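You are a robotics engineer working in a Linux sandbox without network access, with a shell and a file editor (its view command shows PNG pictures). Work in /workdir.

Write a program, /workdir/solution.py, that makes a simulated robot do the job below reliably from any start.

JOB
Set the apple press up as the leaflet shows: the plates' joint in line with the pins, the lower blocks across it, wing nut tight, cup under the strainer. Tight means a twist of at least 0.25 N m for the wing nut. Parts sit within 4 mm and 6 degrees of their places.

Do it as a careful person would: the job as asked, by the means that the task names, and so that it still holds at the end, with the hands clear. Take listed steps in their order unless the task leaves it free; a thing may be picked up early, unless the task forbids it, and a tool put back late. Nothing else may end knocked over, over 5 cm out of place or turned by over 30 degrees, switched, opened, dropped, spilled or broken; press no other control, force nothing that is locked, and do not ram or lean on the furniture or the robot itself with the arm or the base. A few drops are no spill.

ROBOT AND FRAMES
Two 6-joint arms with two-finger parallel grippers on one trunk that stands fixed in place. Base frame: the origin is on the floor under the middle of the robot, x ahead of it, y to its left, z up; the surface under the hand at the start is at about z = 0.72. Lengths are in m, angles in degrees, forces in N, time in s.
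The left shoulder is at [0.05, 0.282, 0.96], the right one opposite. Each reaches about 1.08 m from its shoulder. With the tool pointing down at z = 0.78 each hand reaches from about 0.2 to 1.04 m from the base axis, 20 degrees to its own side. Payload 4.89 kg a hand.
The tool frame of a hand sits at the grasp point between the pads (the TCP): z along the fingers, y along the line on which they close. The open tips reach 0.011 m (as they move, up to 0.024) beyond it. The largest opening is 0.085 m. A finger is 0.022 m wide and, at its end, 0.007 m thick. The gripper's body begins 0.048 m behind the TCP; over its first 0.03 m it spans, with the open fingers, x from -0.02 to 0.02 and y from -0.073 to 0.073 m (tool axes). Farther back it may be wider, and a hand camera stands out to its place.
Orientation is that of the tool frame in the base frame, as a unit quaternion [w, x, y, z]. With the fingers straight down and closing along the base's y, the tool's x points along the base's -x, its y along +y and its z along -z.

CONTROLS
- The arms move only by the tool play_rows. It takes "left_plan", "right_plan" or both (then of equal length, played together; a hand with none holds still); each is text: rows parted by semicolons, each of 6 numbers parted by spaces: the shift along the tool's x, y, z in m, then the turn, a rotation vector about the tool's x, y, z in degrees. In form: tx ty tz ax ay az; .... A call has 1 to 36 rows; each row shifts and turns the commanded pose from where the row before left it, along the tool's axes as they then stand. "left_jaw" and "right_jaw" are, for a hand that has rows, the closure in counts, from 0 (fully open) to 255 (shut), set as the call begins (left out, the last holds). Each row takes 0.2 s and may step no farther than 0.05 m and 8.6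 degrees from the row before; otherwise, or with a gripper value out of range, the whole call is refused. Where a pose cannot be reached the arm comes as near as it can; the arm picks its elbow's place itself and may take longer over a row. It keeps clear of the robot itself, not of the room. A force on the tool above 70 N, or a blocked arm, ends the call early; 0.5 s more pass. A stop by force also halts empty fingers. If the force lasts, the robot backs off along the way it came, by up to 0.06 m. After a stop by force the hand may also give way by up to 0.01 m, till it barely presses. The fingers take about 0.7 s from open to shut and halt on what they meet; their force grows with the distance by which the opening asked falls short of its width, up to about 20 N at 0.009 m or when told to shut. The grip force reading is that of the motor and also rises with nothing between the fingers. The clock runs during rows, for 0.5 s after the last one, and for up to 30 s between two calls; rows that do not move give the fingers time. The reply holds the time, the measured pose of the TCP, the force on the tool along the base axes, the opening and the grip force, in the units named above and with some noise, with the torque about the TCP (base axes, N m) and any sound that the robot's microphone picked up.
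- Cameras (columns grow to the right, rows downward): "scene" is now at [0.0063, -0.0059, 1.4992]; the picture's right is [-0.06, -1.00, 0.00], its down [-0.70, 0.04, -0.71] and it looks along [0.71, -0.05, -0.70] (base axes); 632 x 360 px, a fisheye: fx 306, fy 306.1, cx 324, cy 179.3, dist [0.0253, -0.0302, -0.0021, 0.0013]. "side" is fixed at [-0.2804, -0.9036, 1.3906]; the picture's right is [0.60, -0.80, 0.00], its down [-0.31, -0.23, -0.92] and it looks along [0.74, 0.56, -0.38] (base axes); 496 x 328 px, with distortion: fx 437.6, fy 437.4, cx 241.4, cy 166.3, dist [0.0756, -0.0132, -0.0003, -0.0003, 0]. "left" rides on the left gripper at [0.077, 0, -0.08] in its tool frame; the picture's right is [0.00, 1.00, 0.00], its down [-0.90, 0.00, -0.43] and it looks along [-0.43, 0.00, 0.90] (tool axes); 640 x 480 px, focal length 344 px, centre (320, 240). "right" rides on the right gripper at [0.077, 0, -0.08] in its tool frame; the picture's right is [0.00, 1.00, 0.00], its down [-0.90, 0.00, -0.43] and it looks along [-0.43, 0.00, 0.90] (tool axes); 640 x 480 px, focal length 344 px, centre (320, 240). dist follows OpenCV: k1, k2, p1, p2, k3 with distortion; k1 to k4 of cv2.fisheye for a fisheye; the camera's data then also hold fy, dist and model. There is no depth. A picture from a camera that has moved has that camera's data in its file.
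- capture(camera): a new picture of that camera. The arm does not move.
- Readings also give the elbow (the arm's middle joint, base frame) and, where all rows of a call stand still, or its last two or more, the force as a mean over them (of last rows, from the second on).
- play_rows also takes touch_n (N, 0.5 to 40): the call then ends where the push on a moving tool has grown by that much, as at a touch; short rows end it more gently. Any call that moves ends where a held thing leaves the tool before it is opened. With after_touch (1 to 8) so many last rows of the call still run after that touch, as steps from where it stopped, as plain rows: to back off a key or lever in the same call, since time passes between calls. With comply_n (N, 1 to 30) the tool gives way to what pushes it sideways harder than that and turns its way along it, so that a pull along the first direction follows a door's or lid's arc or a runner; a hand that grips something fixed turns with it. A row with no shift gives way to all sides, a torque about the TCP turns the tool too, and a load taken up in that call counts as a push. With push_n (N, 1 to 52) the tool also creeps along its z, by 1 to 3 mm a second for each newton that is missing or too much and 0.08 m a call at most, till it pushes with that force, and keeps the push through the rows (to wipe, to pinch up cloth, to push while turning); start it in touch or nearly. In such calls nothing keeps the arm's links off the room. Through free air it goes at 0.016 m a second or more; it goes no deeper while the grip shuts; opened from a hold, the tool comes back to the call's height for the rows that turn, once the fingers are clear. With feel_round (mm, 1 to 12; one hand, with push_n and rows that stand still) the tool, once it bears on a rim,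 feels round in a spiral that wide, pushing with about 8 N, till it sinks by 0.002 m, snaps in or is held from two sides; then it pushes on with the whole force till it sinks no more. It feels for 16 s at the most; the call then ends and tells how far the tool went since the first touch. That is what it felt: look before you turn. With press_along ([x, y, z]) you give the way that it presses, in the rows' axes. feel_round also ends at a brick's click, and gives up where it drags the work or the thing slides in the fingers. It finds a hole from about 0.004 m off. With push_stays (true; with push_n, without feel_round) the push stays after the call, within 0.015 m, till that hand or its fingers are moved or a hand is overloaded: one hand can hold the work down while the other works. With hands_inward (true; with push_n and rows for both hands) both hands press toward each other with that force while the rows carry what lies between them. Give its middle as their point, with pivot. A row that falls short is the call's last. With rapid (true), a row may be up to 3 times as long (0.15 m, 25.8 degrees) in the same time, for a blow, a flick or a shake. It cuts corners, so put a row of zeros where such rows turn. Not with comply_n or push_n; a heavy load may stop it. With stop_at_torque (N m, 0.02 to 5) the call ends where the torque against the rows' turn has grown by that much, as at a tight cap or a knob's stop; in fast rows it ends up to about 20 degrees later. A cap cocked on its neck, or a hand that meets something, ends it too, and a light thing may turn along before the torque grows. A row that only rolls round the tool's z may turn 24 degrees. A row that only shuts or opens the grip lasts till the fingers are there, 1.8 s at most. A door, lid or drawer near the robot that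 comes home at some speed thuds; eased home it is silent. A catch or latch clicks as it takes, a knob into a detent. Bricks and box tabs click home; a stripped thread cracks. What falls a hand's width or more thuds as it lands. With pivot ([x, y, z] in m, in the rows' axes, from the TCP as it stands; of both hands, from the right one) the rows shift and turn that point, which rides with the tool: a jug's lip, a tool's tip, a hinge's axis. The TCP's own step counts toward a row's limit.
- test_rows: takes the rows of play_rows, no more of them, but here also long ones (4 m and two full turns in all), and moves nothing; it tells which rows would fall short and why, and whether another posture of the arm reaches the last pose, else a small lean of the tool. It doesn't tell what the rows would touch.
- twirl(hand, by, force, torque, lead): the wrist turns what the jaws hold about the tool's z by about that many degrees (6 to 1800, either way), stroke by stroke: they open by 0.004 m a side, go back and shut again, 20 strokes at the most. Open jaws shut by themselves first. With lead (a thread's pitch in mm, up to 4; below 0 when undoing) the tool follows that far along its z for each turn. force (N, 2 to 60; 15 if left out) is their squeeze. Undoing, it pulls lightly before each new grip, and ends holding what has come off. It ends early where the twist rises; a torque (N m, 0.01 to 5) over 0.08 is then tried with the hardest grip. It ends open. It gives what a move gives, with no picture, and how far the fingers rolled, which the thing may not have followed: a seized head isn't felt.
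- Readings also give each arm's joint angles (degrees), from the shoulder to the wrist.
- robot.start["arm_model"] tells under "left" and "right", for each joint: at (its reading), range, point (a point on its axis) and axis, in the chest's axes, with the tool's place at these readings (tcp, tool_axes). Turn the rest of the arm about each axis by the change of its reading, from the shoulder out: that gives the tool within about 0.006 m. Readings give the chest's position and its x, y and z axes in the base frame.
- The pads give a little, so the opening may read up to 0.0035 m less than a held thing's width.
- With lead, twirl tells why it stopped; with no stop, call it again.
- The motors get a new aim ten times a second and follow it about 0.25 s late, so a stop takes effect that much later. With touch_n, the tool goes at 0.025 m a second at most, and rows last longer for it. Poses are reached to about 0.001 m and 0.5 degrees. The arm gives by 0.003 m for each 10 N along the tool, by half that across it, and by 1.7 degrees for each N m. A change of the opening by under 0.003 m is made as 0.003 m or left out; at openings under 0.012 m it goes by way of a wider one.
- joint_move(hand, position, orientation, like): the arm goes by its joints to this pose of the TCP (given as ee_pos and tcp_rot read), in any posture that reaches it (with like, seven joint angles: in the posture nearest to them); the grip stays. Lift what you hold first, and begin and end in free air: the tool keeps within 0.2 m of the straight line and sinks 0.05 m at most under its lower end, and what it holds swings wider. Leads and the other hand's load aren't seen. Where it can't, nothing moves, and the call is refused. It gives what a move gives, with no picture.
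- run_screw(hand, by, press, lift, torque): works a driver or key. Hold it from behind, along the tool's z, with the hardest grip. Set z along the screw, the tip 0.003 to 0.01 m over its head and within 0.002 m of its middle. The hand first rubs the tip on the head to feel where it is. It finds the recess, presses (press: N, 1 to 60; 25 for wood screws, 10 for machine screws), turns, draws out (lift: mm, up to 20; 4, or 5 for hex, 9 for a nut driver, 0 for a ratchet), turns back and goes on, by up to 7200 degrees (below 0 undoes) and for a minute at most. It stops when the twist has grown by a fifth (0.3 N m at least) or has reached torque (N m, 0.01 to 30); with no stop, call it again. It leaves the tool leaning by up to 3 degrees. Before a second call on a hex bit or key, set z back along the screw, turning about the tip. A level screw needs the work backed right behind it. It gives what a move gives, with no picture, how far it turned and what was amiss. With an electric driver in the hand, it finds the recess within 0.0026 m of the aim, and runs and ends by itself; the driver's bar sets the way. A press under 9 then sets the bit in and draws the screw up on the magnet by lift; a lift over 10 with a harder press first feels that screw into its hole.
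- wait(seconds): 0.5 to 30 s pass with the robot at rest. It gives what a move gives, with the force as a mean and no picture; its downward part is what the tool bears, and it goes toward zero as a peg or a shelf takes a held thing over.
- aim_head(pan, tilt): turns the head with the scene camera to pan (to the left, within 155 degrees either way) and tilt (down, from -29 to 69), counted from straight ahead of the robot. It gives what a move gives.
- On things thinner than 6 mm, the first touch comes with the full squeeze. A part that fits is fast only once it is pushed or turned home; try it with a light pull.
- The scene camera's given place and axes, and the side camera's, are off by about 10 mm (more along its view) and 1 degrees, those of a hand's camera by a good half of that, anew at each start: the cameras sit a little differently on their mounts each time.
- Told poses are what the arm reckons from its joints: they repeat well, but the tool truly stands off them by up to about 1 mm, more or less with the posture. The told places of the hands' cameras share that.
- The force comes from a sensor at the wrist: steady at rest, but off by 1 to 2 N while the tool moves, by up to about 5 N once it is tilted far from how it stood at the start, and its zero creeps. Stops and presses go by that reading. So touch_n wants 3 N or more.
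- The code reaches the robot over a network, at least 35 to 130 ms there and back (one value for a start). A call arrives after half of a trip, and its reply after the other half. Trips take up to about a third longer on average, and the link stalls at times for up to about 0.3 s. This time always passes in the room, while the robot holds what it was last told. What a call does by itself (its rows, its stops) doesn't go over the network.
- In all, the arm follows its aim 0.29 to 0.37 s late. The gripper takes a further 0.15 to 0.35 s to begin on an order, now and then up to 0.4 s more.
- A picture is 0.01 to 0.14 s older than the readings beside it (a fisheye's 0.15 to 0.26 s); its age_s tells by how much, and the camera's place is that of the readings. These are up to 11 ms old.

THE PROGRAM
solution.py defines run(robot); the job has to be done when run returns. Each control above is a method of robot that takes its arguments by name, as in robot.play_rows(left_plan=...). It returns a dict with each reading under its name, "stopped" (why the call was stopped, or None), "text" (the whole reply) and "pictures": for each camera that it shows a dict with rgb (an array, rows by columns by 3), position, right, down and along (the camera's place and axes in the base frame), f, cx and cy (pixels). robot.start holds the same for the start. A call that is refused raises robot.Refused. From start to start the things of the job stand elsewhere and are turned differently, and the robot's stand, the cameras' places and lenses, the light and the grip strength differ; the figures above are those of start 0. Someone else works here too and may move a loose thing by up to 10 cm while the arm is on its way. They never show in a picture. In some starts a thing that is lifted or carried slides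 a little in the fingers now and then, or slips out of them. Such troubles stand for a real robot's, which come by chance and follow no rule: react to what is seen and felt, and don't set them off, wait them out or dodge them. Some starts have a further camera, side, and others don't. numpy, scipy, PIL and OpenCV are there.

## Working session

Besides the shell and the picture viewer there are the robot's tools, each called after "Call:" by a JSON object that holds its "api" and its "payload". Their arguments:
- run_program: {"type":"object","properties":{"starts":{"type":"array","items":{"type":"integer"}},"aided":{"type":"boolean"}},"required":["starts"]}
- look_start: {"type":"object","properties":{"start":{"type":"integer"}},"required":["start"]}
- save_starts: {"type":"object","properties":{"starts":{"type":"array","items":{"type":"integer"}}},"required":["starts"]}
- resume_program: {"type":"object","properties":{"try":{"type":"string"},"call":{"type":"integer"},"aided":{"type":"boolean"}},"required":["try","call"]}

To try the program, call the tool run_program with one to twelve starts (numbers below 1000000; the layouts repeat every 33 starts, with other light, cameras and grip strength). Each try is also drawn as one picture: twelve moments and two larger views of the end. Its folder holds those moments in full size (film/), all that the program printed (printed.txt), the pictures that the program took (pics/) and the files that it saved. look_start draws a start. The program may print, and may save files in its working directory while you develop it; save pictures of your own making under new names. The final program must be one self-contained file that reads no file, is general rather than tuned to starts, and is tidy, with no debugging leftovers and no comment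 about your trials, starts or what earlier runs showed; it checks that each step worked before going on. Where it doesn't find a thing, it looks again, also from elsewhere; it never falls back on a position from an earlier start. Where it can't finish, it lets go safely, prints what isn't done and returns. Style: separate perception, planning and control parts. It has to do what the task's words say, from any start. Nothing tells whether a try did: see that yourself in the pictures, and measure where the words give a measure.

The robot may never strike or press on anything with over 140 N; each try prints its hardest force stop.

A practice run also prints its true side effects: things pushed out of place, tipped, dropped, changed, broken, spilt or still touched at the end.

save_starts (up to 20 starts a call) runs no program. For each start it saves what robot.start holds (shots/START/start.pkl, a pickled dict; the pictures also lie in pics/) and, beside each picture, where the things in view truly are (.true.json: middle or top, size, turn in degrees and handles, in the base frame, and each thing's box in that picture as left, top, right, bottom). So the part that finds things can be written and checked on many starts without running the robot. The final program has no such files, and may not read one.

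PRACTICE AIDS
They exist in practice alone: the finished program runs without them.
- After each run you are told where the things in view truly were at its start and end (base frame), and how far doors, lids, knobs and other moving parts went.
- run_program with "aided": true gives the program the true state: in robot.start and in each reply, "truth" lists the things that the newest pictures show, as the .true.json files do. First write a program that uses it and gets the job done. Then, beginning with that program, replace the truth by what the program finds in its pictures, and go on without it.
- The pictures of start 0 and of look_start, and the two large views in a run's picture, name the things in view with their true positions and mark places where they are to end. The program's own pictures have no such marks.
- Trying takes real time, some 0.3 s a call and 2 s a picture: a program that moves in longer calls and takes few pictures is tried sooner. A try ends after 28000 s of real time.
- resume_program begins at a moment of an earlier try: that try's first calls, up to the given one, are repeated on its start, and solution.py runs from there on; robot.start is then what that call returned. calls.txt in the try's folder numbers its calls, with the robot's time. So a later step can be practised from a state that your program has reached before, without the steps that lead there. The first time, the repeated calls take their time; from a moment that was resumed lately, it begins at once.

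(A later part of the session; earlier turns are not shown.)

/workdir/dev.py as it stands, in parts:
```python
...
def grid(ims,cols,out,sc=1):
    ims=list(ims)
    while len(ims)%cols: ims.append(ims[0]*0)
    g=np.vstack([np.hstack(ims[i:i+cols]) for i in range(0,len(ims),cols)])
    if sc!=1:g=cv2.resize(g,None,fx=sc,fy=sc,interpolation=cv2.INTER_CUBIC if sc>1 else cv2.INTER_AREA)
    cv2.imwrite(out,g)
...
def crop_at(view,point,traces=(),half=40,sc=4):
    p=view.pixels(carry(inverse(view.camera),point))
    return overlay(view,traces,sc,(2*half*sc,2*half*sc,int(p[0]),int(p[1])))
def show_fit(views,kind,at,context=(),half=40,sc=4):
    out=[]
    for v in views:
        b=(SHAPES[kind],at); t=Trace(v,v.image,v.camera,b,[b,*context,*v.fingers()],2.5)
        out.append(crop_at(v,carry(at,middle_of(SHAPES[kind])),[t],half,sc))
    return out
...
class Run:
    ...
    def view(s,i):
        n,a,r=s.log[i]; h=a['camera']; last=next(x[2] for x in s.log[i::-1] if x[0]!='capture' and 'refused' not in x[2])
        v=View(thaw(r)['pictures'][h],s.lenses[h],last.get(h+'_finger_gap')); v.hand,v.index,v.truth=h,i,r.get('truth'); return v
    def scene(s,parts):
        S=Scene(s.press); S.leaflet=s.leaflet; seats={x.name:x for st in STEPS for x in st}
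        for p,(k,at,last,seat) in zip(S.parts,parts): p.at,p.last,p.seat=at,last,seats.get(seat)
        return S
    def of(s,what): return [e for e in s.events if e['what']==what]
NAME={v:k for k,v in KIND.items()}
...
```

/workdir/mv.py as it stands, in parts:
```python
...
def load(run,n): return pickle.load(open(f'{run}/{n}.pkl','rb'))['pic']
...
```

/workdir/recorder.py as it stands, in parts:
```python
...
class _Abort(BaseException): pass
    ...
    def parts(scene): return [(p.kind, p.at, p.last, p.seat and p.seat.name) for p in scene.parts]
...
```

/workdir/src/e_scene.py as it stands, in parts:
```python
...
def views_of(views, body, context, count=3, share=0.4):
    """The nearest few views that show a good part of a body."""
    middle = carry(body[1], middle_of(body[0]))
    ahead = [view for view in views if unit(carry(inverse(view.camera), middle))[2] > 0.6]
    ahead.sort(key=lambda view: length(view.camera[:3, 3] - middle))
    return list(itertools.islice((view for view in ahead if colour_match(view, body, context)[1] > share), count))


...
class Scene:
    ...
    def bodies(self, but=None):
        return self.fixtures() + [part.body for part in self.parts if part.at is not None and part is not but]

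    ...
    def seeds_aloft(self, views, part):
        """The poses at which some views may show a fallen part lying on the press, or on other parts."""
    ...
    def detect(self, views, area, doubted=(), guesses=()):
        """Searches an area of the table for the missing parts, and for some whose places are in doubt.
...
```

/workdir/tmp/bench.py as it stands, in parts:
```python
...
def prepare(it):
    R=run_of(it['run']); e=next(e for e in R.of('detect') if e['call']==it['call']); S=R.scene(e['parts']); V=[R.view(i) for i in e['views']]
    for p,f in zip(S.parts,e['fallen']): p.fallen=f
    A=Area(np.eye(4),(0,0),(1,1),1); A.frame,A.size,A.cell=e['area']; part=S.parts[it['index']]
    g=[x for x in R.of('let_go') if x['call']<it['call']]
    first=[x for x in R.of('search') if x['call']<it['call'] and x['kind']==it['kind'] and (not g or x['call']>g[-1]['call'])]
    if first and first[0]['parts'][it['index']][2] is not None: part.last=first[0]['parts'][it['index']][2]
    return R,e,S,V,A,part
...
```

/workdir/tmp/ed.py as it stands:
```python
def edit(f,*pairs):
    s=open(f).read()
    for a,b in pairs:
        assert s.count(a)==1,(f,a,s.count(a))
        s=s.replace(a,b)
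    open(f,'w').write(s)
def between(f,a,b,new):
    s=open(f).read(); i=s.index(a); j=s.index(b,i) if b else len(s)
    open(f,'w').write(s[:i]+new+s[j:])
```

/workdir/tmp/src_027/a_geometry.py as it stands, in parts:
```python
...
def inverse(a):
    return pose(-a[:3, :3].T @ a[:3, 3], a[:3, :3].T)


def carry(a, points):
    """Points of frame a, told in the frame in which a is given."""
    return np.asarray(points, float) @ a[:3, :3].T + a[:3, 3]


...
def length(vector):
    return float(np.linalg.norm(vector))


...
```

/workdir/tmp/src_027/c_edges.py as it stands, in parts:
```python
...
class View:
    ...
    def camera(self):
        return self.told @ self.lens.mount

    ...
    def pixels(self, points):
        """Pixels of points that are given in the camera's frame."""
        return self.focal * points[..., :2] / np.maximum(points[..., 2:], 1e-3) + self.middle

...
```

```bash
cd /workdir; python - <<'EOF'
import sys; sys.path.insert(0,'tmp')
from ed import *
edit('dev.py',("for p,(k,at,last,seat) in zip(S.parts,parts): p.at,p.last,p.seat=at,last,seats.get(seat)\n        return S","for p,(k,at,last,seat) in zip(S.parts,parts): p.kind,p.at,p.last,p.seat=k,at,last,seats.get(seat)\n        return S"))
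EOF
cat > tmp/bshow.py <<'EOF'
import sys; sys.path.insert(0,'/workdir'); sys.path.insert(0,'/workdir/tmp')
from bench import *
items=pickle.load(open('/workdir/tmp/fall.pkl','rb')); ims=[]
for a in sys.argv[1:]:
    it=next(it for it in items if a==f"{it['run'][:3]}_{it['run'][9:]}:{it['call']}")
    R,e,S,V,A,part=prepare(it); kind=it['kind']
    S.detect(V,A,[S.parts[i] for i in e['doubted']],[(kind,at) for at in S.seeds_aloft(V,part)])
    row=[]
    if part.at is not None:
        W=views_of(V,part.body,S.bodies(part),2); row+=show_fit(W,kind,part.at,S.bodies(part),55,3)
    while len(row)<2: row.append(np.zeros((330,330,3),np.uint8))
    c=np.array(it['truth'][0]['centre']); W=sorted(V,key=lambda v:length(v.camera[:3,3]-c))[:2]
    row+=[crop_at(v,c,[],55,3) for v in W]; ims+=row
grid(ims,4,'/workdir/tmp/o.png')
EOF
python tmp/bshow.py 027_30:243 027_30:263 027_9:187 026_30:164 027_24:123
```

```text
(no output)
```

View /workdir/tmp/o.png

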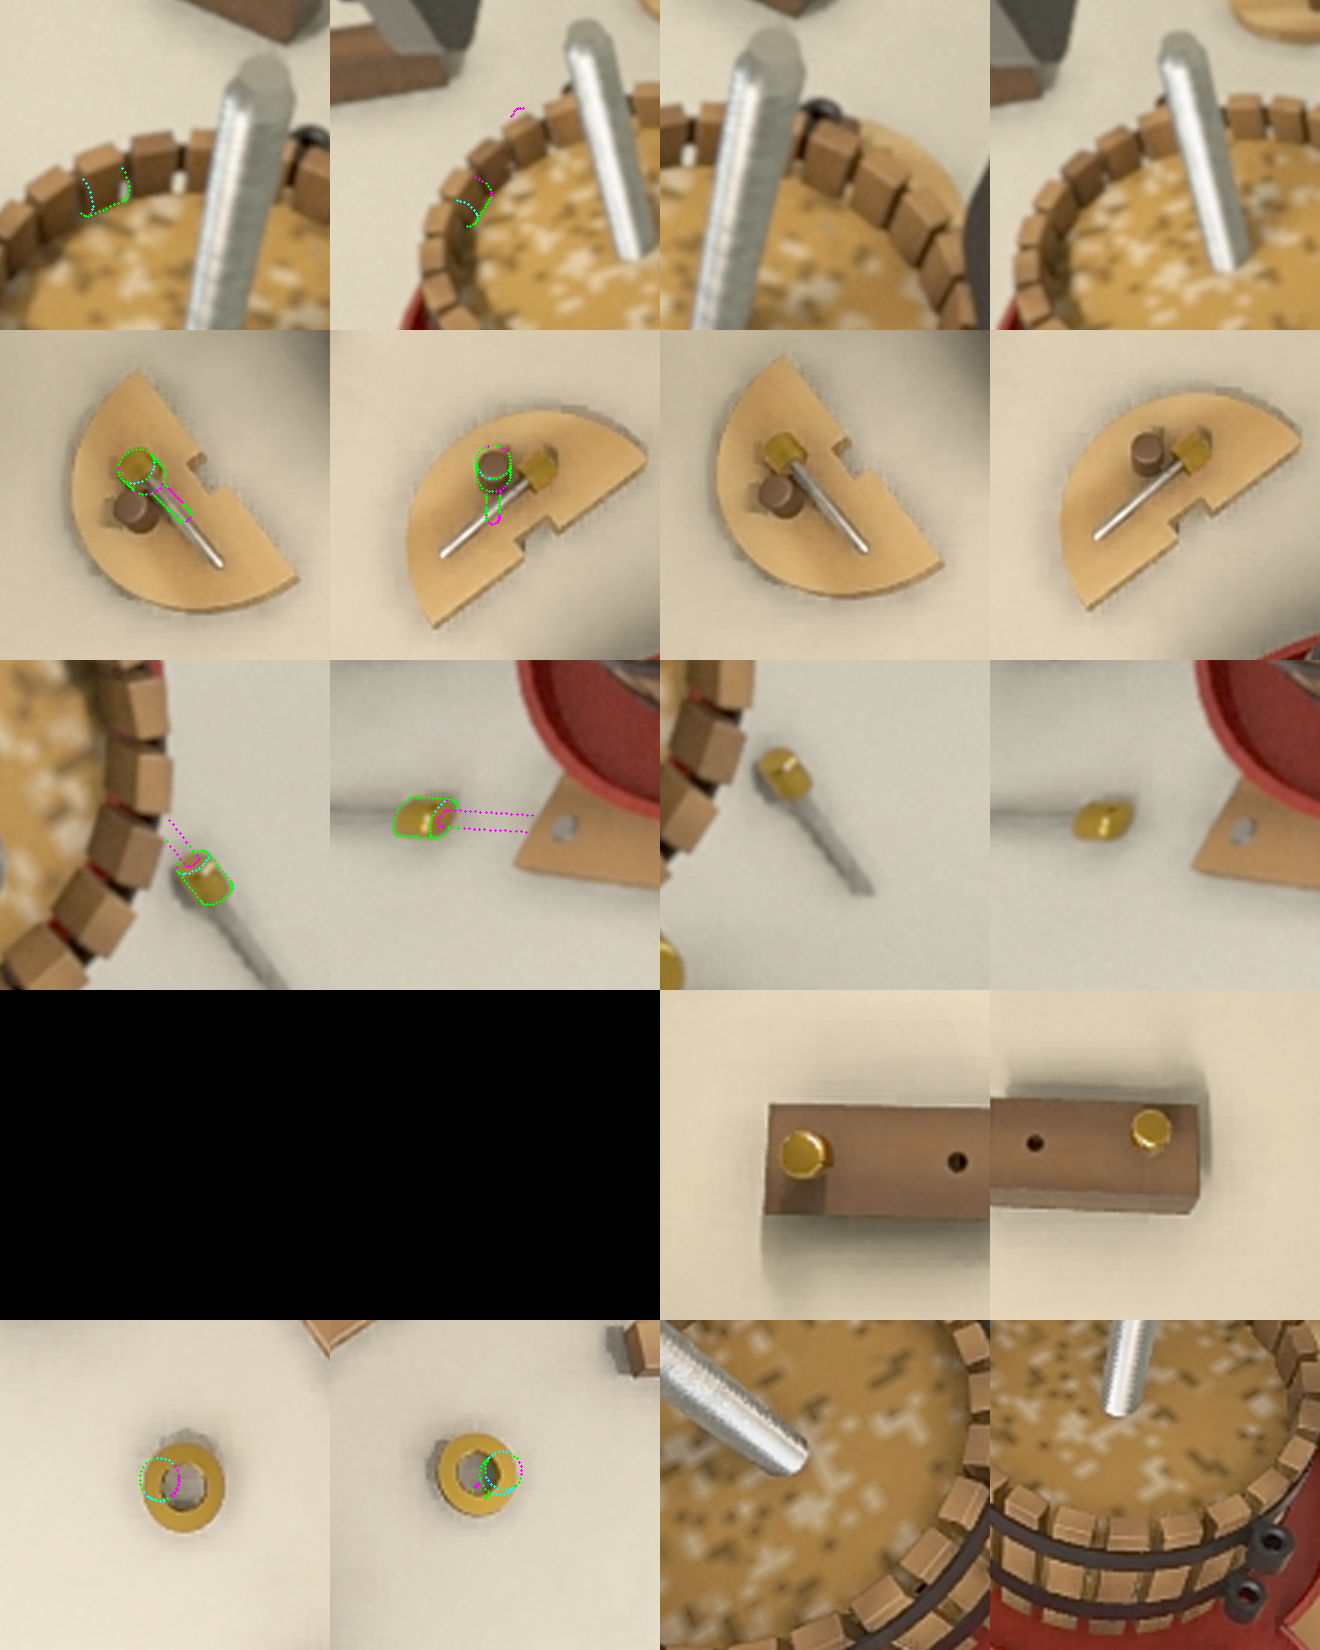

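```bash
cd /workdir; cat > tmp/w2.py <<'EOF'
import sys; sys.path.insert(0,'/workdir'); sys.path.insert(0,'/workdir/tmp')
from bench import *
ims=[]
for run,kind,lo,hi,tilt in (('027_start15','strainer',465,560,180),('027_start20','nut',403,500,90),('027_start28','plate',160,230,150)):
    R=Run(run); c=[]
    for i in range(lo,hi):
        if i<len(R.log) and R.log[i][0]=='capture':
            for t in R.log[i][2].get('truth') or []:
                if t['name']==NAME[kind] and abs(t.get('tilt',0)-tilt)<5:
                    v=R.view(i); q=carry(inverse(v.camera),t['centre']); p=v.pixels(q)
                    if (p>40).all() and (p<v.size-40).all(): c.append((length(q),i,v,t))
    c.sort(key=lambda x:x[0]); print(c[0][3])
    ims+=[crop_at(v,np.array(t['centre']),[],80 if kind=='plate' else 60,3 if kind=='plate' else 4) for _,i,v,t in (c[0],c[len(c)//2],c[-1])]
grid(ims,3,'/workdir/tmp/o.png')
EOF
python tmp/w2.py; grep -n "" runs/027_start20/debug.txt | sed -n '/nut/,$p' | tail -22 | cut -c1-150
```

```text
{'name': 'little strainer', 'centre': [0.527, -0.506, 0.73], 'size': [0.043, 0.043, 0.021], 'yaw': -134.0, 'tilt': 180, 'foot_top_z': [0.72, 0.741]}
{'name': 'wing nut', 'centre': [0.736, -0.047, 0.735], 'size': [0.08, 0.032, 0.03], 'yaw': 134.0, 'tilt': 90, 'foot_top_z': [0.709, 0.761]}
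{'name': 'half plate', 'centre': [0.617, 0.095, 0.734], 'size': [0.128, 0.063, 0.032], 'yaw': 117.0, 'tilt': 150, 'foot_top_z': [0.704, 0.764]}
100:[681] plan left the wing nut 0.28 lean 0  [295.   2.  -0.] [ 0.  0. 57.]
101:[684] Trying again: the nut has been moved.
102:[743] search nut True [693, 696, 699, 702, 705, 708, 711, 714, 717, 720, 723, 729, 732, 735, 738, 743] None
103:[804] search nut True [750, 753, 756, 759, 762, 765, 768, 771, 774, 777, 782, 788, 791, 796, 801, 804] None
104:[865] search nut True [813, 816, 819, 822, 827, 830, 833, 836, 839, 842, 845, 850, 853, 856, 859, 865] None
105:[865] Giving up: no nut was found.
106:[865] Traceback (most recent call last):
107:  File "solution.py", line 2362, in run
108:    job.work()
109:    ~~~~~~~~^^
110:  File "solution.py", line 2313, in work
111:    self.advance()
112:    ~~~~~~~~~~~~^^
113:  File "solution.py", line 2467, in advancing
114:    advance(self)
115:    ~~~~~~~^^^^^^
116:  File "solution.py", line 2329, in advance
117:    raise Hopeless(f"no {seats[0].kind} was found")
118:<run_path>.Hopeless: no nut was found
119:
120:[866] Not done: the wing nut is not in place; the strainer is not in place; the cup is not in place; the wing nut is not tight.
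121:[866] wall 2796 cpu 547
```

View /workdir/tmp/o.png

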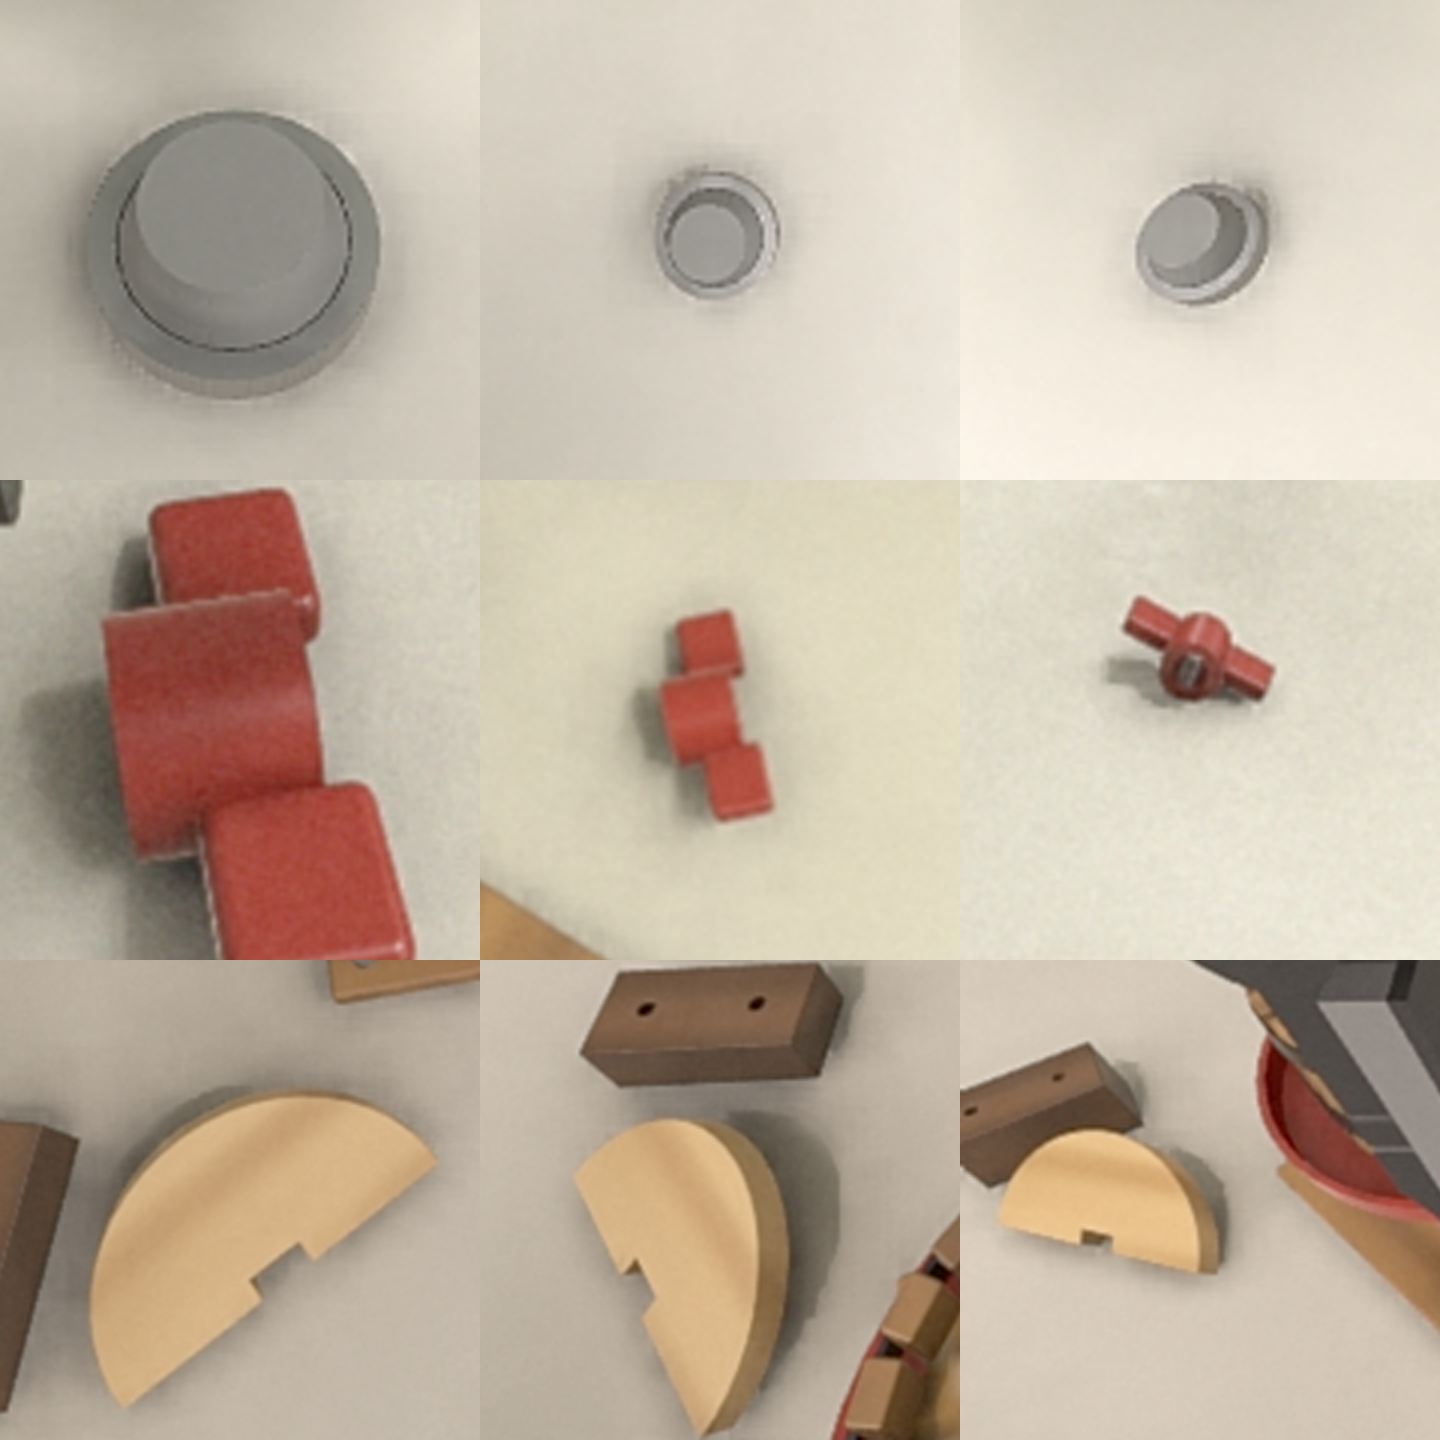

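```bash
cd /workdir; grep -n "fallen\|RESTS\|WIDTHS\|\.last" src/*.py | cut -c1-170
```

```text
src/e_scene.py:8:RESTS = {  # how each thing can rest on a level surface, and the turn after which it looks the same; the usual way first
src/e_scene.py:31:    return Pattern([(SHAPES[kind], RESTS[kind][rest][0])], [SHAPES[kind][0].paint], 0.09, 0.002, 0.008)
src/e_scene.py:203:    fallen: bool = False  # it has left a hand, and may lie on anything
src/e_scene.py:213:        return 9.0 if self.last is None else length(self.last - at[:3, 3])
src/e_scene.py:216:        """Forgets the pose of the part; with a place, it has fallen from there."""
src/e_scene.py:217:        self.last, self.fallen = (self.at[:3, 3], self.fallen) if place is None else (place, True)
src/e_scene.py:260:        return [at @ rest for index, (rest, period) in enumerate(RESTS[kind])
src/e_scene.py:265:        """The poses at which some views may show a fallen part lying on the press, or on other parts."""
src/e_scene.py:267:        ledges += [(upright(*part.last[:2], self.floor + height), 0.16) for height in HEAPS]
src/e_scene.py:270:            if frame[2, 3] < part.last[2] and length(frame[:2, 3] - part.last[:2]) < reach + 0.2:
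src/e_scene.py:313:               for rest, _ in RESTS[kind]):
src/e_scene.py:328:        if any(part.fallen for part in self.missing(kind)):
src/g_plans.py:5:WIDTHS = {"pin": 0.015, "plate": 0.014, "block": 0.022, "disc": 0.038, "washer": 0.034, "nut": 0.032,
src/g_plans.py:98:    width = WIDTHS[kind]
src/g_plans.py:296:            costs.append(self.costs(arm, paths, gripper_cloud(WIDTHS[seat.kind] + RELEASE), obstacles) + extra)
src/g_plans.py:322:        return (self.travel(arm, shifted(grasp, z=LIFT), entry, WIDTHS[part.kind], part, inverse(hold.tool)) is not None
src/g_plans.py:343:        usual, (rest, period) = holds_of(kind), RESTS[kind][-1]
src/g_plans.py:368:                for rest, period in RESTS[kind] for yaw in range(0, period and 360 or 1, 30)]
src/i_scout.py:141:        centre = scene.press[:3, 3] if part.last is None else part.last
src/i_scout.py:142:        spots = np.vstack([self.table_points(), carry(scene.press, CATCHES)[:None if part.fallen else 0]])
src/i_scout.py:143:        for reach, limit in ((0.21 if part.last is None else 0.13, 2), (0.3, 4), (2.0, 5)):
src/i_scout.py:152:                guesses = [*likely, *scene.seeds_aloft(views, part)] if part.fallen else []
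src/j_handling.py:47:        if length(off) > 0.0025 or not arm.grip(WIDTHS[part.kind]):
src/j_handling.py:142:            part.fallen = True
src/j_handling.py:144:        part.seat, part.fallen = seat if seat.final else None, False
src/j_handling.py:175:        self.scout.go(arm, way_in[0], WIDTHS[part.kind] + RELEASE)
src/j_handling.py:177:        if not arm.feel(way_in[1:]) and arm.grip(WIDTHS[part.kind]):
src/j_handling.py:196:        part.last = part.last + way
src/k_job.py:45:        parts = [part for part in parts if part.fallen] or parts
src/k_job.py:57:                if part.fallen:
```

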